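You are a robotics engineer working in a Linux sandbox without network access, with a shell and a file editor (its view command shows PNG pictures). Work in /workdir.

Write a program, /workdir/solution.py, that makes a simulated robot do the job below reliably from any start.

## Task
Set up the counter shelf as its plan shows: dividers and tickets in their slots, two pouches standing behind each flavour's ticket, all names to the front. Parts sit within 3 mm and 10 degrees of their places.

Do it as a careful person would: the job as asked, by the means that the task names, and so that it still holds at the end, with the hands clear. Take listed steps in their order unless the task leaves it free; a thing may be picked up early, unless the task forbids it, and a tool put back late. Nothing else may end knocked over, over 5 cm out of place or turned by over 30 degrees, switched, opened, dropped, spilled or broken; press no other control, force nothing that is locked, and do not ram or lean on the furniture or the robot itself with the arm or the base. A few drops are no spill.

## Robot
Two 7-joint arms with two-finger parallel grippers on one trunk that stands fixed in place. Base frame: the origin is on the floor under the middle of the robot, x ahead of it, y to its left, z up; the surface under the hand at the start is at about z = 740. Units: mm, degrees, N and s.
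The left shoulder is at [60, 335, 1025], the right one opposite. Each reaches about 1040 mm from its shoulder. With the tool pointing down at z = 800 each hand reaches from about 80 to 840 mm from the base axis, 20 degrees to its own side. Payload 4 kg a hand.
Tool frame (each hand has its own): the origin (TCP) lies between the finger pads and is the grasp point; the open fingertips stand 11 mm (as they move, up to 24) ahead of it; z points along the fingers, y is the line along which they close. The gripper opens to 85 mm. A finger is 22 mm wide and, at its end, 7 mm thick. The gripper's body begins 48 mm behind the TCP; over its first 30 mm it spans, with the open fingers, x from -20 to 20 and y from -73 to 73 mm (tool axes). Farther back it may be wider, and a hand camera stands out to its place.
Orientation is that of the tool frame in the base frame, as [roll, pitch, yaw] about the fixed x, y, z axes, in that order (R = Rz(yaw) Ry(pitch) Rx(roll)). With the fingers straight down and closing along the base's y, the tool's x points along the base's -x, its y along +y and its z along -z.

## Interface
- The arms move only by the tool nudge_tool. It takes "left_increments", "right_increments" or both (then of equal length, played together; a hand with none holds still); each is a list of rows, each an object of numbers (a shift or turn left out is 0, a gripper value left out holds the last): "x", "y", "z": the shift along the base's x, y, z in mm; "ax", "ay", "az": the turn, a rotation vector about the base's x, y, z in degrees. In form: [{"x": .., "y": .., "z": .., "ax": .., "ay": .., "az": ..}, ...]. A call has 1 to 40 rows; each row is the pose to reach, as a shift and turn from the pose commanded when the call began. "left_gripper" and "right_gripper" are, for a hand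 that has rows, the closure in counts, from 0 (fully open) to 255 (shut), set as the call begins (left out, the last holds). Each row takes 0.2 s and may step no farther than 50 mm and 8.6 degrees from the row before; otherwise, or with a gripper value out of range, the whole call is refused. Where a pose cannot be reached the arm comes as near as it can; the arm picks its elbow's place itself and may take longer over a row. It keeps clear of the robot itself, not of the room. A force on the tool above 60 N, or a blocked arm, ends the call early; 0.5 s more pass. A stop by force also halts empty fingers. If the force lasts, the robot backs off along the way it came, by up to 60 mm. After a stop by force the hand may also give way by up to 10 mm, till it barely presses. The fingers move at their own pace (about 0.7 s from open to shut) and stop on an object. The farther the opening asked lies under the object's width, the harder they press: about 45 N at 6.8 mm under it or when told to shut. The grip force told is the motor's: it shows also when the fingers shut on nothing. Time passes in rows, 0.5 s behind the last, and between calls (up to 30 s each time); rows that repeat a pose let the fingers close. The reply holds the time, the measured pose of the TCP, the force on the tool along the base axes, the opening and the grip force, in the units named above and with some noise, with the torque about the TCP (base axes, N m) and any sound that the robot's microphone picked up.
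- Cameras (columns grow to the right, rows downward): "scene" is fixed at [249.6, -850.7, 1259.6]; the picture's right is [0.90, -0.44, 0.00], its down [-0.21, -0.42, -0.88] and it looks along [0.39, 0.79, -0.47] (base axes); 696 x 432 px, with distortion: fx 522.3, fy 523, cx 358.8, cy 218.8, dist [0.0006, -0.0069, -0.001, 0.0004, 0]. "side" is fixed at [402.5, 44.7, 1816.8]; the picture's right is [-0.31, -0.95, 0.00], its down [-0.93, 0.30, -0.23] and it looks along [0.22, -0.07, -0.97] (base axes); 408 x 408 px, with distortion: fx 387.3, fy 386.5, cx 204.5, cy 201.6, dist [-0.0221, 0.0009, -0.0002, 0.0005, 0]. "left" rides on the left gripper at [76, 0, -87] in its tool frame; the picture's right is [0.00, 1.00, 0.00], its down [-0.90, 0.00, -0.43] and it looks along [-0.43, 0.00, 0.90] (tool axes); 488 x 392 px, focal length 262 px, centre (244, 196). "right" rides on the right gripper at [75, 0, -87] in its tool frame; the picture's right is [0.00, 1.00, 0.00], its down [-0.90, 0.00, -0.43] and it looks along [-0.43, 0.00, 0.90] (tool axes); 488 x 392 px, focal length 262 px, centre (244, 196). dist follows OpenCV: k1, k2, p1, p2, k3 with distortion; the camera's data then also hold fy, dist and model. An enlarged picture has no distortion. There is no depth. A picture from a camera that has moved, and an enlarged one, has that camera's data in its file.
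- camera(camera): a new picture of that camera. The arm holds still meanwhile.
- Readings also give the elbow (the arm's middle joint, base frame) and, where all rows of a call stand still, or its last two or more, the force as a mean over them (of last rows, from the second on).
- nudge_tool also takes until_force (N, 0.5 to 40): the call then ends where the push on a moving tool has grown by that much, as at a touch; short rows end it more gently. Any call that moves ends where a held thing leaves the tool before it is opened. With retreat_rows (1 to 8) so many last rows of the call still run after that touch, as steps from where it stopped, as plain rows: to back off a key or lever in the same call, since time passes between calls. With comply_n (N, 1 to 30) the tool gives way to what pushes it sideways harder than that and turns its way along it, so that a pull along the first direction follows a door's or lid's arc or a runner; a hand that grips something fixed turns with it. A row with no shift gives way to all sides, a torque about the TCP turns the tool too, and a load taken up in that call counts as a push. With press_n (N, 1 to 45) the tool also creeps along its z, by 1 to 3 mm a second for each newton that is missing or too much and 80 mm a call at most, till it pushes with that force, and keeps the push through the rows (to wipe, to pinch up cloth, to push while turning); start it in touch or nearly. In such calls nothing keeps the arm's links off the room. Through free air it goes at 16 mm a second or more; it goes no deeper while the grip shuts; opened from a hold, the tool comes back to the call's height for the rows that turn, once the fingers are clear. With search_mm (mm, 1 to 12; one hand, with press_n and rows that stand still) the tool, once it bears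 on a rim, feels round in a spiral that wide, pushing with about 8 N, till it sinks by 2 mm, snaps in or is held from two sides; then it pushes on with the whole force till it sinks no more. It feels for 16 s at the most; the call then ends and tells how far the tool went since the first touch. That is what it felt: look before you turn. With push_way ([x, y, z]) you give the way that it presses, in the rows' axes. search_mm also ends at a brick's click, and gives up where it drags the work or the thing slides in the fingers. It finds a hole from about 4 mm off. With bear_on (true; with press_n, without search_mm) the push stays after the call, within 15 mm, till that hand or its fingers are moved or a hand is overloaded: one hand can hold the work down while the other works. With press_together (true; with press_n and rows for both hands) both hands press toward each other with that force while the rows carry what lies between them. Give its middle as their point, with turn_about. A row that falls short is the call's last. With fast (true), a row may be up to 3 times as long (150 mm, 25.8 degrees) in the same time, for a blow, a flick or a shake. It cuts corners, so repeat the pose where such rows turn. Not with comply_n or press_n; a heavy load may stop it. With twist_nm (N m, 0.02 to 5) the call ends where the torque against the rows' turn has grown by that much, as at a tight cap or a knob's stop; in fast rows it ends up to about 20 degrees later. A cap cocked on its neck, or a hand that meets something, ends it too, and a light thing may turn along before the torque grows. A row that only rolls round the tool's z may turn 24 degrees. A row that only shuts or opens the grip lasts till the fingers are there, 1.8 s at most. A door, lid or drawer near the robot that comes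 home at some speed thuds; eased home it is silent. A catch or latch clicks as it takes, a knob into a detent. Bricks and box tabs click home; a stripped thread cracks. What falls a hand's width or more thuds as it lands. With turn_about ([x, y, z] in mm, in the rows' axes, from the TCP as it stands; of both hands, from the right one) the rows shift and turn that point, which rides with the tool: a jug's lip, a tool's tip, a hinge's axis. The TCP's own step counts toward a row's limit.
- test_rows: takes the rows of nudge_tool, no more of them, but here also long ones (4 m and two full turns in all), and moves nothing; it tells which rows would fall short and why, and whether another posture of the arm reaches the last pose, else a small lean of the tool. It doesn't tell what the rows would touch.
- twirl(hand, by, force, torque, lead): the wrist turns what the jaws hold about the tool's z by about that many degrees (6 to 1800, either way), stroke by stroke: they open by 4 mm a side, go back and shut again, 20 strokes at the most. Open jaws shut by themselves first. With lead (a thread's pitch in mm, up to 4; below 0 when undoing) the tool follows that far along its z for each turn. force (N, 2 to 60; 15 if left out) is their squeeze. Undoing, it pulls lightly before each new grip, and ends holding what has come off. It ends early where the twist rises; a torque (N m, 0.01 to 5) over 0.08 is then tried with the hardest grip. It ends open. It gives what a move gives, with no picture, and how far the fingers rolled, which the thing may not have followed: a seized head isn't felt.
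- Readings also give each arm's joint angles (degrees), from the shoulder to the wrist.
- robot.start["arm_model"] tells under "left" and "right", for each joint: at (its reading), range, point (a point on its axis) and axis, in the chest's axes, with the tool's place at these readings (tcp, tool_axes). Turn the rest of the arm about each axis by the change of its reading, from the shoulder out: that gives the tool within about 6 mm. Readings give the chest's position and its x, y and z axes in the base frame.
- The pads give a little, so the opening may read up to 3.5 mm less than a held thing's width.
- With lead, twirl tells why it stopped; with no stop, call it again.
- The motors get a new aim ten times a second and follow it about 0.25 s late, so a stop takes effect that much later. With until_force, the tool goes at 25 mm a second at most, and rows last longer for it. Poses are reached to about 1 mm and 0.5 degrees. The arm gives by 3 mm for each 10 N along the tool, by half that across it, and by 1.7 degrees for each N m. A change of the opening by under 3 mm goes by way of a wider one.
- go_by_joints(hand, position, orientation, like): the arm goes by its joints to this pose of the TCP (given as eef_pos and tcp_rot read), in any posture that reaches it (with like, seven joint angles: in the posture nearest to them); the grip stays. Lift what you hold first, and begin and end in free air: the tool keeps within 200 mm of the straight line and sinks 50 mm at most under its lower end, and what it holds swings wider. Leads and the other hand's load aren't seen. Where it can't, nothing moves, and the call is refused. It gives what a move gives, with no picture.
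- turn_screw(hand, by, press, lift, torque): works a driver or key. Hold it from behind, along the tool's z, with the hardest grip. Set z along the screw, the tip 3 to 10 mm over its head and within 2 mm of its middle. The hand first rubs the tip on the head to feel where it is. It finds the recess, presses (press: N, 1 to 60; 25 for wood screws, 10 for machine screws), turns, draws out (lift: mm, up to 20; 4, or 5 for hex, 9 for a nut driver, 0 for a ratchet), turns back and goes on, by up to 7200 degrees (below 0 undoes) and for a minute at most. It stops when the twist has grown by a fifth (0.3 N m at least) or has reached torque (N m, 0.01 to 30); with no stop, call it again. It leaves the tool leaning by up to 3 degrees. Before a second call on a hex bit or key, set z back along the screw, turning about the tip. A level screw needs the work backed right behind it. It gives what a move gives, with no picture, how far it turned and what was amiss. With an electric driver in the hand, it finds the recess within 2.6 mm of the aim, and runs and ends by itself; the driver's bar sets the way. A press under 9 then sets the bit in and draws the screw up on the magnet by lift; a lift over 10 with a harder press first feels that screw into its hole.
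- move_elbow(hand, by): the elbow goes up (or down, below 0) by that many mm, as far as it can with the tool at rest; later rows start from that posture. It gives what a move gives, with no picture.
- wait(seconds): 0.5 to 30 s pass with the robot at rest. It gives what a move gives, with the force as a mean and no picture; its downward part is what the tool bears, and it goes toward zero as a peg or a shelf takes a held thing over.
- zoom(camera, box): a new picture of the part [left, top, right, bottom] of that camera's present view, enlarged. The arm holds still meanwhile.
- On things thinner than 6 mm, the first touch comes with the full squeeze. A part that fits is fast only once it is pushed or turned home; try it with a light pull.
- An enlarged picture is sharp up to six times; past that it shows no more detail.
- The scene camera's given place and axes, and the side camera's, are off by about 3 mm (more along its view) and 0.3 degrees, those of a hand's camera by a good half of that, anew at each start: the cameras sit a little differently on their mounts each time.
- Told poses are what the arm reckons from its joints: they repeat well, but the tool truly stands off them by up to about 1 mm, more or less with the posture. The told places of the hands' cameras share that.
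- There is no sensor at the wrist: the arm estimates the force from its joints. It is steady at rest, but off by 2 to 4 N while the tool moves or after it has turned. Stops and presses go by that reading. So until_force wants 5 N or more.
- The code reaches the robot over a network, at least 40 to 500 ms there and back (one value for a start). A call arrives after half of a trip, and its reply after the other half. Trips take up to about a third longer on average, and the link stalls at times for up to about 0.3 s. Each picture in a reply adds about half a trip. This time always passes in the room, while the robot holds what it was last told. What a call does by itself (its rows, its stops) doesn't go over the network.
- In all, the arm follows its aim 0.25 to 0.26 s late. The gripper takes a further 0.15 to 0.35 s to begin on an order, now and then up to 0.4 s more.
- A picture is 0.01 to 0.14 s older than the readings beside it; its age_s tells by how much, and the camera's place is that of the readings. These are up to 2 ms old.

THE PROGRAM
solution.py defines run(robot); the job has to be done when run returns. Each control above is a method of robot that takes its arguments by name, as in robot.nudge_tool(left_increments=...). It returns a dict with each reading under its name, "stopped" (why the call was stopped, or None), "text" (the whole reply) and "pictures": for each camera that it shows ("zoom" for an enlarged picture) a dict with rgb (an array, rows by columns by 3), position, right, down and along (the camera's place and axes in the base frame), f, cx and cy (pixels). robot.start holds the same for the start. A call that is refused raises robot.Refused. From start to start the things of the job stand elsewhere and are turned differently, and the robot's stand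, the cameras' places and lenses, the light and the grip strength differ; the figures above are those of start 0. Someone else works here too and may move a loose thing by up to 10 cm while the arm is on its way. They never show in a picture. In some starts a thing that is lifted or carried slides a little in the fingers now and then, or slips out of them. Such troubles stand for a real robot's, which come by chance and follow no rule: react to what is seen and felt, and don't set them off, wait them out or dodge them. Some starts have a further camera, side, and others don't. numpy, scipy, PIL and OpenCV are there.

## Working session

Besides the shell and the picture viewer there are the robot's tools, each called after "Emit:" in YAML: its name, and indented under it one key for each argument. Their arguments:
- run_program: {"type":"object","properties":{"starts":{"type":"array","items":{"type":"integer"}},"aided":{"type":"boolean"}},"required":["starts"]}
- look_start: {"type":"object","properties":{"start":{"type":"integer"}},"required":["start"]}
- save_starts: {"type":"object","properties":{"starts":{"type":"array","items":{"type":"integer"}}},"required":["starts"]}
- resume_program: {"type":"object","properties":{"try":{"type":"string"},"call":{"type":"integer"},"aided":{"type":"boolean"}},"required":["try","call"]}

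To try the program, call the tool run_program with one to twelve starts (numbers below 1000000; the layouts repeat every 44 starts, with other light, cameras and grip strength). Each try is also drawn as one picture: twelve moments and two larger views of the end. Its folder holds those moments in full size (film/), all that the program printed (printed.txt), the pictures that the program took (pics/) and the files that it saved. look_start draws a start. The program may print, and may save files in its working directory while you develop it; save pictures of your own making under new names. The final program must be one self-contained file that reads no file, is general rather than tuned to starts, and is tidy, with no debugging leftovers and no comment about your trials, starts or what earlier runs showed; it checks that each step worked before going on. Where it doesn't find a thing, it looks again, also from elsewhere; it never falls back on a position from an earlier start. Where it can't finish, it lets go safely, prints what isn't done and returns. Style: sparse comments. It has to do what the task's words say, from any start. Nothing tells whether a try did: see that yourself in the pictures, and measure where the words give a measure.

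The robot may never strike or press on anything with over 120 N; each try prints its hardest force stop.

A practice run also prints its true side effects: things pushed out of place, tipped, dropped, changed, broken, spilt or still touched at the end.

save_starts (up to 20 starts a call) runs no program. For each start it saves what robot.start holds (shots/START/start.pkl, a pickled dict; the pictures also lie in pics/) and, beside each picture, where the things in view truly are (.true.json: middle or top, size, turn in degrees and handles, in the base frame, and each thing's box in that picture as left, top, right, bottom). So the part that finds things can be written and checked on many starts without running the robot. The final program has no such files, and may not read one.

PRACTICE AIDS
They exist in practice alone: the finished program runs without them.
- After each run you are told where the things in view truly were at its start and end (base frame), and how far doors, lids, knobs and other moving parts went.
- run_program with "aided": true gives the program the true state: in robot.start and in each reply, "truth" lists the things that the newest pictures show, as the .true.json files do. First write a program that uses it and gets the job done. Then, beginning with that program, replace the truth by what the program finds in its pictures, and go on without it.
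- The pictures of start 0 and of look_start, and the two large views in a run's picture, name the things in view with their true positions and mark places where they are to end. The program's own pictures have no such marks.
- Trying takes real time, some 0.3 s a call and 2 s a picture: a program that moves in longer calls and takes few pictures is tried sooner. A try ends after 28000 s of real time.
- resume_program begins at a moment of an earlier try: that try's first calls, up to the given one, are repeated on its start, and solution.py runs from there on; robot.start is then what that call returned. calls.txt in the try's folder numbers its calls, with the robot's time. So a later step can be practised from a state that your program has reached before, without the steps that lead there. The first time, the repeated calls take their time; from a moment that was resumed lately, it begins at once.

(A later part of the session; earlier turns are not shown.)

```bash
cd /workdir/dev && cat p3_vision.py
```

```text
# ---------------------------------------------------------------- vision

WOOD = np.array([150, 116, 80], np.float32)
LEAST_TINTS, TINT_STEPS = np.float32([2.8, -0.6, -0.8]), np.float32([0.12, 0.014, 0.014])
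TINT_COUNTS = (24, 115, 150)
Fit = namedtuple('Fit', 'pose support count')


def tints(rgb):
    red, green, blue = np.moveaxis(np.log(rgb + 12), -1, 0)
    return np.stack([np.log(rgb.mean(-1) + 12), red - green, green - blue], -1)


def balance(rgb):
    """The gains that give the table, which fills most of the picture, its known colour."""
    colours = rgb.reshape(-1, 3)
    _, red, yellow = tints(colours).T
    wooden = (red > 0.06) & (yellow > 0.15)
    return WOOD / np.median(colours[wooden], 0) if wooden.mean() > 0.02 else np.float32(1)


@functools.cache
def colour_chart():
    """The likelihood of each ink over a grid of tints, in light and, for the loose things, in shade."""
    grid = np.moveaxis(np.indices(TINT_COUNTS, np.float32), 0, -1) * TINT_STEPS + LEAST_TINTS
    chart = np.zeros(TINT_COUNTS + (len(COLOURS),), np.float32)
    for name, values in COLOURS.items():
        mean, spreads = np.float32(values).reshape(2, 3)
        scaling = np.float32(turn('x', np.degrees(np.arctan2(mean[2], mean[1])))[:3, :3] / spreads)
        for share, *offset in LIGHTINGS[:1] if name in GROUNDS else LIGHTINGS:
            scaled = (grid - mean - np.float32(offset)) @ scaling
            chart[..., INK[name]] += share * (1 + dot(scaled, scaled) / 5) ** -4 * np.sqrt(5e-4 / spreads.prod())
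    return chart.reshape(-1, len(COLOURS))


def likeness(rgb):
    """How likely each colour is under each ink (last axis)."""
    cells = np.moveaxis((tints(rgb) - LEAST_TINTS) / TINT_STEPS + 0.5, -1, 0).astype(int)
    return colour_chart()[np.ravel_multi_index(cells, TINT_COUNTS, mode='clip')]


class View:
    """A picture with its camera's pose and the parts of the robot that may hide things."""

    def __init__(self, picture, pose, gain, robot):
        self.rgb = cv2.GaussianBlur(picture['rgb'].astype(np.float32) * gain, (0, 0), 0.7)
        self.pose, self.robot = pose, robot
        self.focal, self.centre = picture['f'], np.array([picture['cx'], picture['cy']]) - 0.5
        self.size = np.array(self.rgb.shape[1::-1])

    @property
    def eye(self):
        return self.pose[:3, 3]

    def project(self, points):
        local = (points - self.eye) @ self.pose[:3, :3]
        depth = np.maximum(local[..., 2], 1)
        return local[..., :2] / depth[..., None] * self.focal + self.centre, depth

    def rays(self, pixels):
        return np.c_[(pixels - self.centre) / self.focal, np.ones(len(pixels))] @ self.pose[:3, :3].T

    def contains(self, pixels):
        return ((pixels >= 3) & (pixels < self.size - 4)).all(-1)

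    def sample(self, pixels):
        flat = pixels.astype(np.float32).reshape(len(pixels), -1, 2)
        found = cv2.remap(self.rgb, flat, None, cv2.INTER_LINEAR, borderMode=cv2.BORDER_REPLICATE)
        return found.reshape(pixels.shape[:-1] + (3,))

    def colours(self, points):
        return self.sample(self.project(points)[0])

    def sees(self, points, cover):
        seen = self.contains(self.project(points)[0])
        seen[seen] = (self.robot + cover).hit(self.eye, points[seen] - self.eye) > 1
        return seen

    def visible_outline(self, shape, pose, cover):
        outline = shape.outline
        sight = unit(apply(inv(pose), self.eye) - outline.points)
        printed = dot(outline.normals, outline.beyond) < -0.99
        chosen = np.nonzero((dot(outline.normals, sight) > 0.3 * printed)
                            & (dot(outline.beyond, sight) <= 0))[0]
        if shape.hollow:
            cover = cover + shape.boxes.at(pose).grown(-0.7)
        return chosen[self.sees(apply(pose, outline.points[chosen]), cover)]

    def find_edges(self, shape, pose, chosen, reach):
        """For outline points: the plane through the eye and the edge seen near each, and its worth."""
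        outline, each = shape.outline, np.arange(len(chosen))
        points = apply(pose, outline.points[chosen])
        pixels, depth = self.project(points)
        along = unit(self.project(points + outline.tangents[chosen] @ pose[:3, :3].T)[0] - pixels)
        stride = np.clip(reach * self.focal / depth / 12, 0.6, 4)[:, None]
        outward = np.c_[-along[:, 1], along[:, 0]] * stride
        across = pixels[:, None] + np.arange(-17, 18)[:, None] * outward[:, None]
        beside = np.arange(-2, 3)[:, None] * (along * np.maximum(stride, 1))[:, None, None]
        profile = self.sample(across[:, :, None] + beside).mean(2)

        before, after = profile[:, 2:-6] + profile[:, 3:-5], profile[:, 5:-3] + profile[:, 6:-2]
        change = (after - before) / ((after + before) / 2 + 50)
        grey = change.mean(-1)
        contrast = np.sqrt(grey ** 2 + 3 * ((change - grey[..., None]) ** 2).sum(-1))
        slope = norm(after - before, axis=-1)

        alike = likeness(profile)
        own = np.sqrt(alike[each, :, outline.inks[chosen]] / (alike.max(-1) + 0.003))
        own = (own[:, :-3] + own[:, 1:-2] + own[:, 2:-1] + own[:, 3:]) / 4
        inside, outside = own[:, :-7], own[:, 7:]
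        worth = np.tanh(np.maximum(contrast[:, 1:-1] - 0.02, 0) / 0.13)
        as_shaded = grey[:, 1:-1] * outline.shading[chosen, None] <= 0
        worth *= (0.1 + 0.4 * inside) * as_shaded + 0.6 * np.maximum(inside - outside, 0)
        worth *= (slope[:, 1:-1] >= slope[:, :-2]) & (slope[:, 1:-1] >= slope[:, 2:])
        mm = np.arange(-12, 13) * stride * (depth / self.focal)[:, None]
        best = (worth * np.exp(-0.7 * (mm / reach) ** 2)).argmax(1)
        left, peak, right = (slope[each, best + k] for k in range(3))
        offset = best - 12 + np.clip((right - left) / (4 * peak - 2 * left - 2 * right + 1e-6), -1, 1)
        pixels = pixels + offset[:, None] * outward
        planes = unit(np.cross(self.rays(pixels), self.rays(pixels + 10 * along)))
        return planes, worth[each, best], depth / self.focal


def fit_outline(views, shape, start, cover, freedom, axes=None, reaches=(6, 4, 2.5, 1.5, 1.5)):
    """Moves a shape onto the edges in the views; freedom is its expected play along and about the axes."""
    if axes is None:
        axes = shift(*apply(start, shape.middle))
    stiffness = np.diag(1 / np.square(freedom))
    step, pose, back = np.zeros(6), start, inv(axes)
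    for reach in reaches:
        found = []
        for view in views:
            chosen = view.visible_outline(shape, pose, cover)
            if len(chosen):
                planes, worth, grain = view.find_edges(shape, pose, chosen, reach)
                doubt = np.hypot(0.5, norm(pose[:3, 3] - view.eye) / 800)
                trust = 1 / (1 + 4 * grain ** 2 + doubt ** 2 * len(chosen) / 8)
                found.append((shape.outline.points[chosen], planes, planes @ view.eye, worth, grain, trust))
        if not found:
            return Fit(start, 0.0, 0)
        model, planes, levels, worth, grain, trust = map(np.concatenate, zip(*found))
        for scale in (reach, reach / 2, reach / 3, reach / 3):
            points = apply(pose, model)
            misses = dot(points, planes) - levels
            normals = planes @ axes[:3, :3]
            slopes = np.c_[normals, np.radians(np.cross(apply(back, points) - step[:3], normals))]
            weighted = slopes.T * trust * worth / (1 + (misses / (scale + grain / 2)) ** 2) ** 2
            step -= np.linalg.solve(weighted @ slopes + stiffness, weighted @ misses + stiffness @ step)
            pose = axes @ motion(step) @ back @ start
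    misses = dot(apply(pose, model), planes) - levels
    agreeing = np.minimum(worth / 0.35, 1) * np.exp(-(misses / (1.1 + grain)) ** 2)
    return Fit(pose, agreeing.mean(), len(model))


def fit_widely(views, shape, start, cover, freedom, stride, axes=None, rounds=1):
    """Like fit_outline, but also tries starts a stride aside along the first two axes."""
    ways = np.eye(3)[:2] if axes is None else axes[:3, :2].T
    best = Fit(start, -1.0, 0)
    for _ in range(rounds):
        before = best
        for step in itertools.product((0, -stride, stride), repeat=2):
            fit = fit_outline(views, shape, shift(*step @ ways) @ before.pose, cover, freedom, axes,
                              (stride, stride / 2))
            if fit.support > best.support + 0.02:
                best = fit
        if best is before:
            break
    return fit_outline(views, shape, best.pose, cover, freedom, axes, (3, 2, 1.5))


def fit_pads(view, tool):
    """How far the open finger pads show off their place, in the tool's frame, and how clearly."""
    points, ways = pad_edges()
    best = np.zeros(3)
    for mm in (1.5, 0.6, 0.25, 0.1):
        offsets = best + mm * np.mgrid[-6:7, -6:7, -6:7].reshape(3, -1).T
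        light, dark = (view.colours(apply(tool, points + side * max(mm, 0.5) * ways + offsets[:, None]))
                       for side in (1, -1))
        contrasts = np.tanh((light - dark).mean(-1) / 50).mean(1)
        best = offsets[contrasts.argmax()]
    return best, contrasts.max()


class Evidence:
    """For each pixel of a view and each ink: how much better than the background it explains the pixel."""

    def __init__(self, view, table):
        self.view, self.table = view, table
        self.columns, rows = view.size // 2
        self.rays = view.rays(np.mgrid[:rows, :self.columns].reshape(2, -1)[::-1].T * 2 + 0.5)
        small = cv2.resize(view.rgb[:2 * rows, :2 * self.columns], None, fx=0.5, fy=0.5)
        alike = likeness(small.reshape(-1, 3))
        self.free = view.robot.hit(view.eye, self.rays)
        anything, on_table = alike.max(1), np.isfinite(table.hit(view.eye, self.rays))
        alike[:, [INK['steel'], INK['walnut']]] += 0.08 * anything[:, None]
        self.rival = np.where(on_table, alike[:, INK['wood']], anything) + 0.12 * anything + 0.003
        self.alike = alike.astype(np.float16)

    def add(self, boxes, colours=COLOURS):
        """Makes boxes part of the background, as far as they show one of the colours."""
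        depth = boxes.hit(self.view.eye, self.rays)
        shown = np.nonzero(depth < self.free)[0]
        alike = self.alike[shown][:, [INK[colour] for colour in colours]].max(1)
        self.rival[shown] = np.maximum(self.rival[shown], 1.12 * alike)
        self.free = np.minimum(self.free, depth + 6)

    def gain(self, cells, inks):
        alike = self.alike[cells, inks].astype(np.float32)
        return np.clip(np.log((alike + 0.002) / self.rival[cells]), -2, 2) / 2

    def cells(self, points):
        """The cells on which points fall, and whether they are in sight there."""
        pixels, depth = self.view.project(points)
        inside = self.view.contains(pixels)
        column, row = np.moveaxis(((pixels + 0.5) / 2).astype(int), -1, 0)
        cells = (row * self.columns + column) * inside
        return cells, inside & (depth < self.free[cells])

    def votes(self, points, inks):
        cells, seen = self.cells(points)
        votes = np.zeros(len(points))
        votes[seen] = self.gain(cells[seen, None], inks).max(1) + 0.3
        return votes

    def score(self, skin, poses):
        """The evidence for a skin at each pose, and the area seen."""
        scores, view = np.zeros((2, len(poses))), self.view
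        pixels, depth = view.project(poses[:, :3, 3])
        margin = norm(skin.points, axis=1).max() * view.focal / depth[:, None]
        shown = (abs(pixels - view.size / 2) < view.size / 2 + margin).all(1)
        turns = poses[shown, :3, :3].transpose(0, 2, 1)
        points = skin.points @ turns + poses[shown, None, :3, 3]
        cells, seen = self.cells(points)
        sight = turns @ unit(view.eye - points.mean(1))[..., None]
        areas = np.maximum(sight[..., 0] @ skin.normals.T, 0) * skin.areas * seen
        scores[:, shown] = dot(areas, self.gain(cells, skin.inks)), areas.sum(1)
        return scores

    def proposals(self, shape, floors, count, rng):
        """Resting poses that put some patch of the skin on a pixel of its colour."""
        skin, stances = shape.skin, np.array([shape.resting(stance, 0) for stance in shape.stances])
        poses = motion(rng.uniform(0, 360, (count, 1)) * np.eye(6)[5]) @ rng.choice(stances, count)
        patches, cells = rng.integers(len(skin.inks), size=count), np.zeros(count, int)
        for ink in np.unique(skin.inks):
            chance = np.maximum(self.gain(slice(None), ink), 0.01) ** 2 * (self.rays[:, 2] < -0.25)
            chance = np.cumsum(chance * (self.free > 150), dtype=float)
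            chosen = skin.inks[patches] == ink
            cells[chosen] = np.searchsorted(chance, rng.uniform(0, chance[-1], chosen.sum()))
        rays, eye = self.rays[cells], self.view.eye
        poses[:, 2, 3] += TABLE_Z + rng.choice(floors, count)
        points = dot(poses[:, :3, :3], skin.points[patches, None]) + poses[:, :3, 3]
        poses[:, :3, 3] += eye + rays * (points[:, 2:] - eye[2]) / rays[:, 2:] - points
        return poses[dot(dot(poses[:, :3, :3], skin.normals[patches, None]), rays) < 0]


def tumbled(shape, evidences, count, rng):
    """Poses turned any way, round the points above the table where most views show the shape's colours."""
    (x0, y0, _), *_, (x1, y1, _) = evidences[0].table.corners()[0]
    points = rng.uniform((x0, y0, TABLE_Z), (x1, y1, TABLE_Z + 100), (250000, 3))
    votes = sum(evidence.votes(points, np.unique(shape.skin.inks)) for evidence in evidences)
    best = np.argsort(-votes)[:500]
    points, weights = points[best], np.maximum(votes[best], 0.01) ** 2
    nearby = weights * (cdist(points, points) < 0.6 * np.ptp(shape.vertices, axis=0).max())
    middles = rng.choice(nearby @ points / nearby.sum(1)[:, None], count, p=weights / weights.sum())
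    spins = Rotation.from_quat(rng.normal(size=(count, 4))).as_rotvec(degrees=True)
    poses = motion(np.c_[rng.normal(middles, 5), spins]) @ shift(*-shape.middle)
    return poses[shape.lowest(poses) > TABLE_Z - 5]


def varied(poses, middles, scores, count):
    """The indices of good poses, sparing those much like a better one."""
    order = np.argsort(-scores)[:900]
    apart, turns = cdist(middles[order], middles[order]), poses[order, :3, :3].reshape(-1, 9)
    same_spot = np.tril(apart < 50, -1)
    same_pose = same_spot & (apart < 15) & (turns @ turns.T > 2.75)
    ranks = (1 + np.arange(len(order))) * (1 + same_spot.sum(1)) * (1 + same_pose.sum(1) * 40 / count) ** 2
    return order[np.argsort(ranks)[:count]]


def search(shape, evidences, rng):
    """The poses at which a shape's colours fit the views best."""
    floors = (0,) if shape.hollow else (0, 0, 4, 10, 20, 45)
    poses = np.concatenate([evidence.proposals(shape, floors, max(1500, 6000 // len(evidences)), rng)
                            for evidence in evidences])
    if not shape.hollow:
        poses = np.r_[poses, tumbled(shape, evidences, 250 * len(evidences), rng)]
    patches = rng.permutation(len(shape.skin.inks))[:140]
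    skin = Skin(*(part[patches] for part in shape.skin))
    for spread, kept in ((12, 150), (9, 100), (7, 80), (5, 60), (4, 50), (3, 40), (2, 30), (0, 7)):
        middles = poses[:, :3, :3] @ shape.middle + poses[:, :3, 3]
        scores, areas = sum(evidence.score(skin, poses) for evidence in evidences)
        # A rough pose on the thing has to beat one that is out of sight.
        scores += areas * (0.15 + spread / 30)
        scores -= abs(scores) * np.interp(shape.lowest(poses) - TABLE_Z, (15, 55, 110), (0, 0.15, 1))
        best = varied(poses, middles, scores, kept)
        if not spread or not len(best):
            return list(poses[best])
        parents = np.repeat(best, 8)
        steps = rng.normal(0, spread, (len(parents), 6)) * (0.7, 0.7, 0.5, 1.2, 1.2, 1.2)
        steps[::8] = 0
        steps[::1 if shape.hollow else 2, 2:5] = 0
        poses = poses[parents]
        poses[:, :3, 3] -= middles[parents]
        poses = motion(steps) @ poses
        poses[:, :3, 3] += middles[parents]
        poses[:, 2, 3] += np.maximum(TABLE_Z - shape.lowest(poses), 0)
```

```bash
cd /workdir/dev && cat p4_arm.py
```

```text
# ---------------------------------------------------------------- arms

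FORWARD = turn('x', 180)
UPPER_ARM, FOREARM, WRIST_TO_TCP = 421.0, 314.4, 309.5
FULLY_OPEN = 85.2


class Setback(Exception):
    """A step didn't work as planned."""


def swing_and_twist(pose):
    """The tool's lean from straight down, and its turn from having the camera ahead."""
    z = pose[:3, 2]
    swing = unit(np.cross(-UP, z)) * angle(-UP, z)
    x = Rotation.from_rotvec(-swing, degrees=True).apply(pose[:3, 0])
    return swing, np.degrees(np.arctan2(x[1], x[0]))


def camera_pose(picture):
    pose = shift(*picture['position'])
    axes = np.c_[picture['right'], picture['down'], picture['along']]
    pose[:3, :3] = Rotation.from_matrix(axes).as_matrix()
    return pose


class Rig:
    """The robot and its latest readings."""

    def __init__(self, robot):
        self.robot, self.reading = robot, robot.start
        self.arms = left, right = Arm(self, 'left'), Arm(self, 'right')
        left.other, right.other = right, left

    def call(self, control, **arguments):
        try:
            reply = getattr(self.robot, control)(**arguments)
        except self.robot.Refused as refusal:
            raise Setback(str(refusal)) from refusal
        self.reading = {**self.reading, **reply}
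        return reply


class Arm:
    def __init__(self, rig, name):
        self.rig, self.name = rig, name
        self.side = 1 if name == 'left' else -1
        self.senses = np.array([-self.side, 1, self.side, 1, self.side, 1, self.side])
        start = rig.reading
        shoulder = np.array(start['arm_model'][name]['point'][1])
        self.shoulder = start['chest position'] + shoulder @ np.array(start['chest axes'])
        self.error, self.opening = np.eye(4), FULLY_OPEN
        self.aim = self.pose
        self.other = self.load = self.grasp = None
        self.camera = Camera(self, start['pictures'][name])

    def read(self, what):
        return np.array(self.rig.reading[f'{self.name}_{what}'])

    @property
    def pose(self):
        return self.error @ shift(*self.read('eef_pos')) @ turn('xyz', self.read('tcp_rot'))

    @property
    def width(self):
        return float(self.read('gripper_width'))

    @property
    def holding(self):
        return self.width > self.opening + 1.2

    def correct(self, error=np.eye(4)):
        """Takes in how far the tool is seen to stand off its readings."""
        self.error, self.aim = error, error @ inv(self.error) @ self.aim

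    def joints(self):
        return np.array([self.pose[:3, 3], apply(self.pose, (0, 0, -WRIST_TO_TCP)), self.read('elbow')])

    def boxes(self):
        _, wrist, elbow = self.joints()
        return (hand_boxes(round(self.width)).at(self.pose) + bar(wrist, elbow, 48, 48)
                + bar(elbow, self.shoulder, 50, 50))

    def body(self):
        """The hand and its load, in the tool's frame."""
        load = self.load.shape.boxes.at(inv(self.grasp.tool)) if self.load else Boxes()
        return hand_boxes(round(self.width)) + load

    def pose_at(self, angles):
        angles = angles * self.senses
        return (shift(*self.shoulder) @ turn('ZYZ', angles[:3]) @ shift(z=UPPER_ARM) @ turn('y', angles[3])
                @ shift(z=FOREARM) @ turn('ZYZ', angles[4:] + (0, 0, 180)) @ shift(z=WRIST_TO_TCP))

    def posture(self, poses):
        """The joint angles that reach poses with the elbow up."""
        x, y, z, tcp = np.moveaxis(poses[..., :3, :], -1, 0)
        line = tcp - WRIST_TO_TCP * z - self.shoulder
        reach, way = norm(line, axis=-1, keepdims=True), unit(line)
        hinge = unit(np.cross(UP, way))
        along = (UPPER_ARM ** 2 - FOREARM ** 2 + reach ** 2) / (2 * reach)
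        upper = along * way + np.sqrt(np.maximum(UPPER_ARM ** 2 - along ** 2, 0)) * np.cross(way, hinge)
        fore = unit(line - upper)
        sines = (line[..., 1], dot(np.cross(UP, upper), hinge), 0, dot(np.cross(upper, fore), hinge),
                 dot(z, hinge), norm(np.cross(fore, z), axis=-1), -dot(fore, y))
        cosines = (line[..., 0], upper[..., 2], 1, dot(upper, fore),
                   dot(z, np.cross(hinge, fore)), dot(fore, z), dot(fore, x))
        return np.degrees(np.stack(np.broadcast_arrays(*map(np.arctan2, sines, cosines)), -1)) * self.senses

    def strain(self, poses, by_joints=False):
        """How near poses take the arm to the ends of its joints or to a singular posture; inf where beyond."""
        _, lean, _, flex, _, bend, roll = np.moveaxis(self.posture(poses), -1, 0)
        x, z = poses[..., :3, 0], poses[..., :3, 2]
        level_x = x - (z - UP) * x[..., 2:] / np.minimum(z[..., 2:] - 1, -0.1)
        twist = np.degrees(np.arctan2(level_x[..., 1], level_x[..., 0]))
        limits = [(flex, 52, 15), (flex, 118, 136), (bend, 95, 113), (abs(roll), 115, 160),
                  (abs(twist), 130, 160), (bend, 45, 18), (lean, 0, -15) if by_joints else (lean, 25, 8)]
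        used = np.array([np.maximum((value - easy) / (end - easy), 0) for value, easy, end in limits])
        return np.where(used > 1, np.inf, 2 * used ** 2).sum(0)

    def raised(self, pose, height):
        """The pose at no less than that height, drawn in where it would be out of reach."""
        pose = shift(z=max(0, height - pose[2, 3])) @ pose
        line = apply(pose, (0, 0, -WRIST_TO_TCP)) - self.shoulder
        excess = norm(line[:2]) - np.sqrt(729 ** 2 - line[2] ** 2)
        return shift(*-max(excess, 0) * unit(line[:2])) @ pose

    def glide(self, poses, mm=40.0, degrees=7.5):
        """Evenly spaced poses along the legs between poses, without the first."""
        marks = [np.hstack([pose[:3, 3], *swing_and_twist(pose)]) for pose in poses]
        path = []
        for a, b in zip(marks, marks[1:]):
            leg = b - a
            count = int(max(norm(leg[:3]) / mm, (norm(leg[3:6]) + abs(leg[6])) / degrees)) + 1
            for mark in np.linspace(a, b, count + 1)[1:]:
                path.append(motion(mark[:6]) @ turn('z', mark[6]) @ FORWARD)
        return path

    def rows(self, path):
        rows, spin, as_read = [], np.zeros(3), inv(self.error)
        for pose in path:
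            step = step_between(as_read @ self.aim, as_read @ pose)
            if norm(step[3:] - spin) > 180:
                step[3:] -= 360 * unit(step[3:])
            spin = step[3:]
            rows.append(dict(zip(('x', 'y', 'z', 'ax', 'ay', 'az'), step.round(3).tolist())))
        return {f'{self.name}_increments': rows}

    def can_follow(self, poses):
        path = self.glide([self.aim, *poses], 200, 30)
        with suppress(Setback):
            return 'every row is in reach' in self.rig.call('test_rows', **self.rows(path))['text']
        return False

    def follow(self, poses, mm=40.0, **options):
        """Moves through the poses; tells why it was stopped, if it was."""
        path = self.glide([self.aim, *poses, poses[-1]], mm)
        while path:
            part, path = path[:40], path[40:]
            stopped = self.rig.call('nudge_tool', **self.rows(part), **options)['stopped']
            if stopped or not near(self.pose, part[-1], 6, 3):
                self.aim = self.pose
                return stopped or 'the arm fell short'
            # The aim follows the readings only in part, as the joints stick by a little.
            drift = motion(step_between(part[-1], self.pose) / 4)
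            self.aim = placed(drift @ part[-1], part[-1][:3, 3] + drift[:3, 3])
        return None

    def go(self, *poses, **options):
        stopped = self.follow(poses, **options)
        if stopped:
            raise Setback(f'{self.name} hand: {stopped}')

    def swing_path(self, start, end):
        """The poses that the tool passes as it goes by the joints, from a start above where it is."""
        angles = self.read('joint angles') + self.posture(start) - self.posture(self.aim)
        return [self.pose_at(between) for between in np.linspace(angles, self.posture(end), 40)]

    def swing(self, pose):
        """Goes to the pose by the joints, ending with the elbow up; tells whether it got there."""
        angles = Rotation.from_matrix(pose[:3, :3]).as_euler('xyz', degrees=True)
        with suppress(Setback):
            self.rig.call('go_by_joints', hand=self.name, position=pose[:3, 3].tolist(),
                          orientation=angles.tolist(), like=self.posture(pose).tolist())
        self.aim = self.pose
        return near(self.aim, pose, 10, 4)

    def set_opening(self, width):
        self.opening = max(width, 0)
        counts = int(np.clip(round((FULLY_OPEN - width) / 0.336), 0, 255))
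        self.rig.call('nudge_tool', **self.rows([self.aim] * 2), **{f'{self.name}_gripper': counts})


class Camera:
    """The camera on a hand."""

    def __init__(self, arm, picture):
        self.arm, self.gain = arm, np.float32(1)
        self.mount = inv(arm.pose) @ camera_pose(picture)
        self.wide = View(picture, self.mount, self.gain, Boxes())

    def look(self, points=None):
        """A new view, enlarged onto the points if any are given."""
        arm = self.arm
        if points is None:
            picture = arm.rig.call('camera', camera=arm.name)['pictures'][arm.name]
        else:
            size = self.wide.size
            pixels = np.clip(self.wide.project(apply(inv(arm.pose), points))[0], 0, size)
            half = size / 2 * max((np.ptp(pixels, axis=0) / size).max(), 1 / 6)
            middle = np.clip((pixels.min(0) + pixels.max(0)) / 2, half, size - half)
            box = np.r_[middle - half, middle + half].round().astype(int).tolist()
            picture = arm.rig.call('zoom', camera=arm.name, box=box)['pictures']['zoom']
        return View(picture, arm.pose @ self.mount, self.gain, (arm.boxes() + arm.other.boxes()).grown(1))

    def balanced_look(self):
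        """A wide view of the table, which also sets the colour balance of all later views."""
        view = self.look()
        gain = balance(view.rgb)
        view.rgb, self.gain = view.rgb * gain, self.gain * gain
        return view

    def calibrate(self):
        """Finds how the camera sits on its mount, from where it sees the open finger pads."""
        view = self.look(apply(self.arm.pose, pad_edges()[0] * (1, 1.15, 1.3)))
        offset, contrast = fit_pads(view, self.arm.pose)
        if contrast > 0.3:
            self.mount = shift(*-offset) @ self.mount

    def facing(self, eye, target):
        """The easiest pose of the tool that shows the target from the eye, above the fingers."""
        z = unit(target - eye)
        x = unit(np.cross(z, (1, 0, 0.5)))
        sight = shift(*eye)
        sight[:3, :3] = np.c_[x, np.cross(z, x), z]
        tools = np.array([sight @ turn('z', roll) @ turn('x', -12) @ inv(self.mount)
                          for roll in range(0, 360, 10)])
        twists = np.array([swing_and_twist(tool)[1] for tool in tools])
        leans = angle(tools[:, :3, 2], -UP)
        strains = self.arm.strain(tools, by_joints=True).clip(0, 20)
        return tools[np.argmin(strains + (twists / 150) ** 2 + (leans / 60) ** 2)]
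```

```bash
cd /workdir/dev && cat p5_counter.py
```

```text
# ---------------------------------------------------------------- the counter

SLIDING = (10, 10, 0.01, 0.01, 0.01, 10)
SLOTTED = (0.3, 0.3, 0.01, 0.01, 0.01, 0.3)
TUMBLING = (8, 8, 5, 10, 10, 10)
CAMERA_PLAY = (1.5, 1.5, 1.5, 0.3, 0.3, 0.3)
HELD_FAST = {Plate: (0.7, 0.4, 0.7, 0.3, 0.7, 0.3), Pouch: (2, 0.7, 1, 1, 3, 2)}
SLIPPED = {Plate: (8, 0.4, 8, 0.5, 12, 0.5), Pouch: (8, 0.7, 8, 3, 12, 5)}
FRAME_IN_SHADE = Boxes.spanning(*FRAME_WALLS, (-183, 183, -64, -63, 0, SHELF_Z), (-183, -182, -64, 64, 0, SHELF_Z),
                                (182, 183, -64, 64, 0, SHELF_Z)).grown(2)
PLAN_COLUMNS = (-160, -95, -32, 31)


class Sighting(namedtuple('Sighting', 'pose edges colour area oddness')):
    """A fitted pose, how well edges and colours bear it out, and the share of the skin in view."""

    @property
    def looks(self):
        return self.edges + max(self.colour, -0.1) / 2

    @property
    def merit(self):
        return self.looks - self.oddness

    @property
    def credible(self):
        return self.merit > 0.55 and self.area > 0.08

    @property
    def promise(self):
        """The merit in a search, where a sliver may fit by chance."""
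        return self.merit - np.interp(self.area, (0, 0.1, 0.5), (1, 0.3, 0))


class Counter:
    """What is known of the things on the table; a pose of None means not found."""

    def __init__(self):
        self.rng = np.random.default_rng(0)
        self.table = self.front = None
        tray = tray_shape()
        self.card = Thing('plan', Fixture('white', [(-210, 210, 0, 2, 0, 297)]))
        self.frame, self.rack = Thing('frame', frame_shape()), Thing('rack', rack_shape())
        self.fixtures = [self.frame, self.rack, Thing('tray', tray), Thing('tray', tray)]
        self.shapes = {'divider': Divider()}
        for flavour, design in FLAVOURS.items():
            self.shapes[f'{flavour} ticket'] = Ticket(design.ticket)
            self.shapes[f'{flavour} pouch'] = Pouch(design)
        self.order = list(FLAVOURS)
        self.loose = [Thing(name, self.shapes[name]) for name, _ in self.layout()]

    def layout(self):
        rows = list(zip(ROW_X, self.order))
        return ([('divider', shift(x, DIVIDER_Y, SHELF_Z) @ turn('z', 90)) for x in DIVIDER_X]
                + [(f'{flavour} ticket', shift(x, TICKET_Y, SHELF_Z)) for x, flavour in rows]
                + [(f'{flavour} pouch', shift(x, y, SHELF_Z))
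                   for y in (BACK_CELL_Y, FRONT_CELL_Y) for x, flavour in rows])

    def places(self):
        return [Thing(name, self.shapes[name], self.frame.pose @ pose) for name, pose in self.layout()]

    def empty_places(self):
        return [place for place in self.places() if not any(thing.fills(place) for thing in self.loose)]

    def unplaced(self):
        """The things that are found, but not in a place of theirs."""
        places = self.places()
        return [thing for thing in self.loose if thing.pose is not None and not any(map(thing.fills, places))]

    def in_the_way(self, boxes, without=None):
        return [thing for thing in self.known(without)
                if thing in self.loose and thing.boxes().gap(boxes) < 0]

    def in_frame(self):
        """The things in or on the frame, highest first."""
        room = Boxes.spanning((-180, 180, -66, 61, SHELF_Z, 150)).at(self.frame.pose)
        return sorted(self.in_the_way(room), key=lambda thing: -thing.middle()[2])

    def known(self, without=None):
        return [thing for thing in self.fixtures + self.loose
                if thing.pose is not None and thing is not without]

    def missing(self):
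        return [thing for thing in self.fixtures + self.loose if thing.pose is None]

    def boxes(self, without=None):
        return sum((thing.boxes() for thing in self.known(without)), Boxes())

    def obstacles(self, without=None):
        depth, length, _ = self.table.halves[0]
        wall = Boxes.spanning((-length - 200, -length - 30, -500, 2 * depth, -100, 1000)).at(self.front)
        return self.boxes(without) + self.card.boxes().grown(8) + wall + self.table

    def floor(self, point):
        """The height of the flat surface under a point."""
        for fixture in self.fixtures:
            half = fixture.shape.boxes.halves[0]
            if fixture.pose is not None and (abs(apply(inv(fixture.pose), point)) < half)[:2].all():
                return TABLE_Z + 2 * half[2]
        return TABLE_Z

    def settled(self, shape, pose):
        """The nearest pose in which the shape rests flat on what is under it."""
        up = max((pose[:3, :3] @ stance[2, :3] for stance in shape.stances), key=lambda way: way[2])
        middle = apply(pose, shape.middle)
        levelled = motion(np.r_[middle, unit(np.cross(up, UP)) * angle(up, UP)]) @ shift(*-middle) @ pose
        return shape.resting(levelled, self.floor(middle))

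    def find_table(self, views):
        """Finds the table, the middle of its front edge and the plan card that stands on it."""
        grid = np.moveaxis(np.mgrid[0:1500:8, -1200:1200:8, TABLE_Z:TABLE_Z + 1][..., 0], 0, -1)
        wooden = np.zeros(grid.shape[:2], np.uint8)
        for view in views:
            pixels = view.project(grid)[0]
            wooden |= view.contains(pixels) & (likeness(view.sample(pixels)).argmax(-1) == INK['wood'])
        points = grid[cv2.morphologyEx(wooden, cv2.MORPH_OPEN, np.ones((7, 7))) > 0]
        if len(points) < 3000:
            return False
        (x0, y0, _), (x1, y1, _) = np.percentile(points, (0.3, 99.7), axis=0)
        self.table = Boxes.spanning((x0, x1, y0, y1, TABLE_Z - 30, TABLE_Z))
        self.front = shift(x0, (y0 + y1) / 2, TABLE_Z) @ turn('z', -90)
        fits = [fit_outline(views, self.card.shape, self.front @ shift(x, y, 5) @ turn('x', -30),
                            Boxes(), (40, 40, 0.5, 0.2, 0.2, 5), reaches=(25, 15, 8, 4, 2))
                for x in range(-100, 101, 50) for y in range(500, 751, 40)]
        best = max(fits, key=lambda fit: fit.support)
        self.card.pose = best.pose
        return best.support > 0.4

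    def read_plan(self, views):
        """Reads the order of the flavours from the colours of the plan's columns."""
        patch = np.array([(x, 0, z) for x in (-10, 0, 10) for z in (42, 69, 245, 255)])
        bands = [INK[design.band] for design in FLAVOURS.values()]
        votes = np.zeros((len(PLAN_COLUMNS), len(COLOURS)))
        for view, (column, x) in itertools.product(views, enumerate(PLAN_COLUMNS)):
            points = apply(self.card.pose, patch + (x, 0, 0))
            inks = likeness(view.colours(points)).argmax(-1)
            np.add.at(votes[column], inks, view.sees(points, Boxes()))
        self.order = [list(FLAVOURS)[k] for k in linear_sum_assignment(-votes[:, bands])[1]]

    def fit_shelf(self, view, freedom, stride, axes=None, without=None):
        """Fits the frame together with the plates that are seated in it."""
        frame, shelf, unplaced = self.frame, copy.copy(self.frame.shape), self.unplaced()
        outlines = [thing.outline(frame.pose) for thing in self.known(without)
                    if thing is frame or isinstance(thing.shape, Plate) and thing not in unplaced]
        shelf.outline = Outline(*map(np.concatenate, zip(*outlines)))
        return fit_widely([view], shelf, frame.pose, self.boxes(frame).grown(-0.2), freedom, stride, axes)

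    def move_frame(self, pose):
        """Gives the frame a new pose; what is in it moves along."""
        move = pose @ inv(self.frame.pose)
        for thing in [*self.in_frame(), self.frame]:
            thing.pose = move @ thing.pose

    def refit_frame(self, views):
        fits = [self.fit_shelf(view, SLIDING, 6) for view in views]
        steps = [step_between(np.eye(4), inv(self.frame.pose) @ fit.pose) for fit in fits if fit.support > 0.35]
        if steps:
            self.move_frame(self.frame.pose @ motion(np.mean(steps, 0)))

    def anchor(self, arm, view, without=None):
        """Takes the error of the arm's pose out of its view, as far as the frame shows it."""
        view.pose = inv(arm.error) @ view.pose
        height = view.eye[2] - TABLE_Z
        fit = self.fit_shelf(view, CAMERA_PLAY, max(3, height / 100), view.pose, without)
        if fit.count > max(60, 0.3 * height) and fit.support > 0.38:
            arm.correct(self.frame.pose @ inv(fit.pose))
        view.pose = arm.error @ view.pose
        return view

    def seats(self, shape):
        """The places in the rack and the frame that are made for a shape."""
        seats = [] if self.rack.pose is None else [self.rack.pose @ slot for slot in shape.slots]
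        return seats + [place.pose for place in self.places() if place.shape is shape]

    def fit_flat(self, shape, start, views, cover):
        """Fits a shape as resting flat; a slot of the frame leaves a plate hardly any play."""
        rest = self.settled(shape, start)
        for place, flip in itertools.product(self.places(), shape.flips):
            if place.shape is shape and shape.distance(rest, place.pose @ flip) < 5:
                return fit_outline(views, shape, place.pose @ flip, cover, SLOTTED, reaches=(2.5, 1.5))
        return fit_outline(views, shape, rest, cover, SLIDING, reaches=(5, 2.5, 1.5))

    def fit(self, thing, start, views, cover):
        """Fits a thing's outline, as resting flat unless the views or its neighbours speak against that."""
        shape = thing.shape
        if shape.hollow:
            return fit_outline(views, shape, start, cover, SLIDING)
        flats = []
        if shape.distance(self.settled(shape, start), start) < 1:
            flats.append(self.fit_flat(shape, start, views, cover))
            if not 0.25 < flats[0].support < 0.8:
                return flats[0]
        free = fit_outline(views, shape, start, cover, TUMBLING, reaches=(8, 6, 4, 2.5, 1.5, 1.5))
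        sunk = self.floor(apply(free.pose, shape.middle)) - shape.lowest(free.pose)
        if 0 < sunk < 5:
            free = free._replace(pose=shift(z=sunk) @ free.pose)
        if not flats or shape.distance(flats[0].pose, free.pose) > 4:
            flats.append(self.fit_flat(shape, free.pose, views, cover))
        flat = max(flats, key=lambda fit: fit.support)
        favour = np.interp(shape.distance(flat.pose, free.pose), (3, 12), (1.2, 1.08))
        objection = max(self.oddness(thing, flat.pose) - self.oddness(thing, free.pose), 0)
        return flat if favour * flat.support - objection >= free.support else free

    def oddness(self, thing, pose):
        """How much speaks against a pose before looking: that it floats, pierces or balances."""
        shape, middle = thing.shape, apply(pose, thing.shape.middle)
        if shape.hollow:
            return 0.0
        flat = shape.distance(pose, self.settled(shape, pose)) < 1
        boxes, give = shape.boxes.at(pose), 5 if isinstance(shape, Pouch) else 1.5
        for offset in (inv(seat) @ pose for seat in self.seats(shape)):
            aside = abs(apply(offset, shape.middle) - shape.middle)[:2]
            if abs(offset[1, 1]) > 0.95 and (aside < (25, 6)).all() and abs(shape.lowest(offset)) < 3:
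                pierces = bool(self.in_the_way(boxes.grown(1 - give), thing))
                return 0.1 * (np.trace(offset) < 3.8) + 0.05 * (not flat) + 0.7 * pierces
        steady = flat and (isinstance(shape, Pouch) or abs(pose[2, 1]) > 0.9)
        gap = min(boxes.gap(self.boxes(thing) + self.table + self.card.boxes()), middle[2] - self.floor(middle))
        return 0.1 + 0.1 * (not steady) + np.interp(gap, (-give - 10, -give, 4, 8), (0.9, 0, 0, 0.3))

    def judge(self, thing, start, evidences):
        shape, cover, views = thing.shape, self.boxes(thing), [evidence.view for evidence in evidences]
        fit = self.fit(thing, start, views, cover)
        oriented = shape.oriented(fit.pose, views, cover)
        if oriented is not fit.pose:
            fit = self.fit(thing, oriented, views, cover)
        sums = np.zeros(2)
        for evidence in evidences:
            seen = evidence.view.sees(apply(fit.pose, shape.skin.points), cover)
            if seen.any():
                sums += evidence.score(Skin(*(part[seen] for part in shape.skin)), fit.pose[None])[:, 0]
        refutations = sum(shape.distance(fit.pose, pose) < 10 for pose in thing.refuted)
        return Sighting(fit.pose, fit.support, sums[0] / (sums[1] + 1), sums[1] / shape.skin.areas.sum(),
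                        self.oddness(thing, fit.pose) + 0.08 * refutations)

    def explain(self, evidences, things):
        for evidence, thing in itertools.product(evidences, things):
            if thing is self.card:
                evidence.add(thing.boxes().grown(4))
            elif thing.pose is not None:
                evidence.add(thing.boxes(), [thing.shape.colour] if thing.shape.hollow else COLOURS)
                if thing is self.frame:
                    evidence.add(FRAME_IN_SHADE.at(thing.pose), ('black', 'soot', 'brown'))

    def evidences(self, views, things=()):
        evidences = [Evidence(view, self.table) for view in views]
        self.explain(evidences, [self.card, *things])
        return evidences

    def guesses(self, thing, evidences):
        shape, views = thing.shape, [evidence.view for evidence in evidences]
        starts = search(shape, evidences, self.rng)
        if not shape.hollow:
            return starts + thing.former + self.seats(shape)
        starts = [start @ turn('z', yaw) for start in starts[:2] for yaw in (0, 90, 180, 270)]
        return [fit_widely(views, shape, start, self.boxes(thing), (20, 20, 0.01, 0.01, 0.01, 10),
                           14, rounds=4).pose for start in starts if start[0, 1] > 0.7]

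    def find(self, things, evidences, seated=False):
        """Gives poses to those of the things that have none, the clearest first, and poorer ones in later searches."""
        while lost := {thing.shape: thing for thing in things if thing.pose is None}:
            sightings = [(self.judge(thing, start, evidences), shape) for shape, thing in lost.items()
                         for start in (self.seats(shape) if seated else self.guesses(thing, evidences))]
            sightings.sort(key=lambda pair: -pair[0].promise)
            least = 0.7 if seated else 0
            found = False
            for sighting, shape in sightings:
                thing = next((thing for thing in things if thing.shape is shape and thing.pose is None), None)
                if (thing and sighting.promise > max(least, 0.55 - 0.07 * min(thing.searches, 3))
                        and not (seated and sighting.oddness > 0.07)
                        and self.judge(thing, sighting.pose, evidences).merit > sighting.merit - 0.12):
                    thing.pose, found, least = sighting.pose, True, max(least, 0.7)
                    self.explain(evidences, [thing])
            if seated or not found:
                return

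    def confirm(self, things, evidences, tolerance):
        """Updates the poses that are off by more than the tolerance, and forgets those not borne out."""
        for thing in [thing for thing in things if thing.pose is not None]:
            sighting = self.judge(thing, thing.pose, evidences)
            if sighting.area > 0.12 and sighting.looks < np.clip(0.25 + sighting.oddness, 0.35, 0.65):
                thing.forget()
            elif sighting.credible and thing.shape.distance(sighting.pose, thing.pose) > tolerance:
                thing.pose = sighting.pose
        self.explain(evidences, things)

    def take_stock(self, views, tolerance, searching=False):
        evidences = self.evidences(views, [self.frame])
        self.confirm(self.fixtures[1:], evidences, tolerance)
        if searching:
            self.find(self.fixtures, evidences)
        self.confirm(self.loose, evidences, tolerance)
        if searching:
            self.find(self.loose, evidences, seated=True)
            for kind in (Pouch, Plate):
                self.find([thing for thing in self.loose if isinstance(thing.shape, kind)], evidences)
            for thing in self.missing():
                thing.searches += 1

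    def sight(self, thing, views):
        """The thing where it was taken to be, unless it shows better nearby, or clearly better elsewhere."""
        evidences = self.evidences(views, self.known(thing))
        nearby = fit_widely(views, thing.shape, thing.pose, self.boxes(thing), SLIDING, 6, rounds=2)
        starts = [thing.pose, nearby.pose, *self.guesses(thing, evidences)]
        sightings = [self.judge(thing, start, evidences) for start in starts]
        sightings[2:] = [other for other in sightings[2:] if other.credible and other.area > sightings[0].area / 2]
        merits = np.array([sighting.merit for sighting in sightings])
        merits[:2] += 0.2, 0.17
        return sightings[merits.argmax()]

    def close_views(self, thing, arm):
        return [self.anchor(hand, hand.camera.look(thing.surroundings(margin)), thing)
                for hand, margin in ((arm, 30), (arm.other, 50))]

    def look_at(self, thing, arm):
        """Measures a resting thing with the hand close by; forgets its pose if it isn't there."""
        sighting = self.sight(thing, self.close_views(thing, arm))
        if sighting.looks < 0.3:
            thing.forget(refuted=True)
            raise Setback(f"the {thing.name} isn't where it was")
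        thing.pose = sighting.pose

    def look_at_load(self, arm):
        """Measures how the load sits in the fingers."""
        thing = arm.load
        kind = Pouch if isinstance(thing.shape, Pouch) else Plate
        thing.pose = arm.pose @ inv(arm.grasp.tool)
        views = self.close_views(thing, arm)
        tool, hold, cover = arm.pose, inv(arm.grasp.tool), self.boxes(thing)
        pads = tool @ shift(z=fingertip(arm.width) - 8)
        firm = fit_outline(views, thing.shape, tool @ hold, cover, HELD_FAST[kind], pads, (4, 2.5, 1.5, 1.5))
        slips = [fit_outline(views, thing.shape, pads @ shift(z=z) @ turn('y', tilt) @ inv(pads) @ tool @ hold,
                             cover, SLIPPED[kind], pads, (8, 6, 4, 2.5, 1.5, 1.5))
                 for z in (0, 7) for tilt in (0, -12, 12)]
        slipped = max(slips, key=lambda fit: fit.support)
        best = slipped if slipped.support > firm.support + 0.08 else firm
        thing.pose, arm.grasp = best.pose, arm.grasp._replace(tool=inv(best.pose) @ tool)
```

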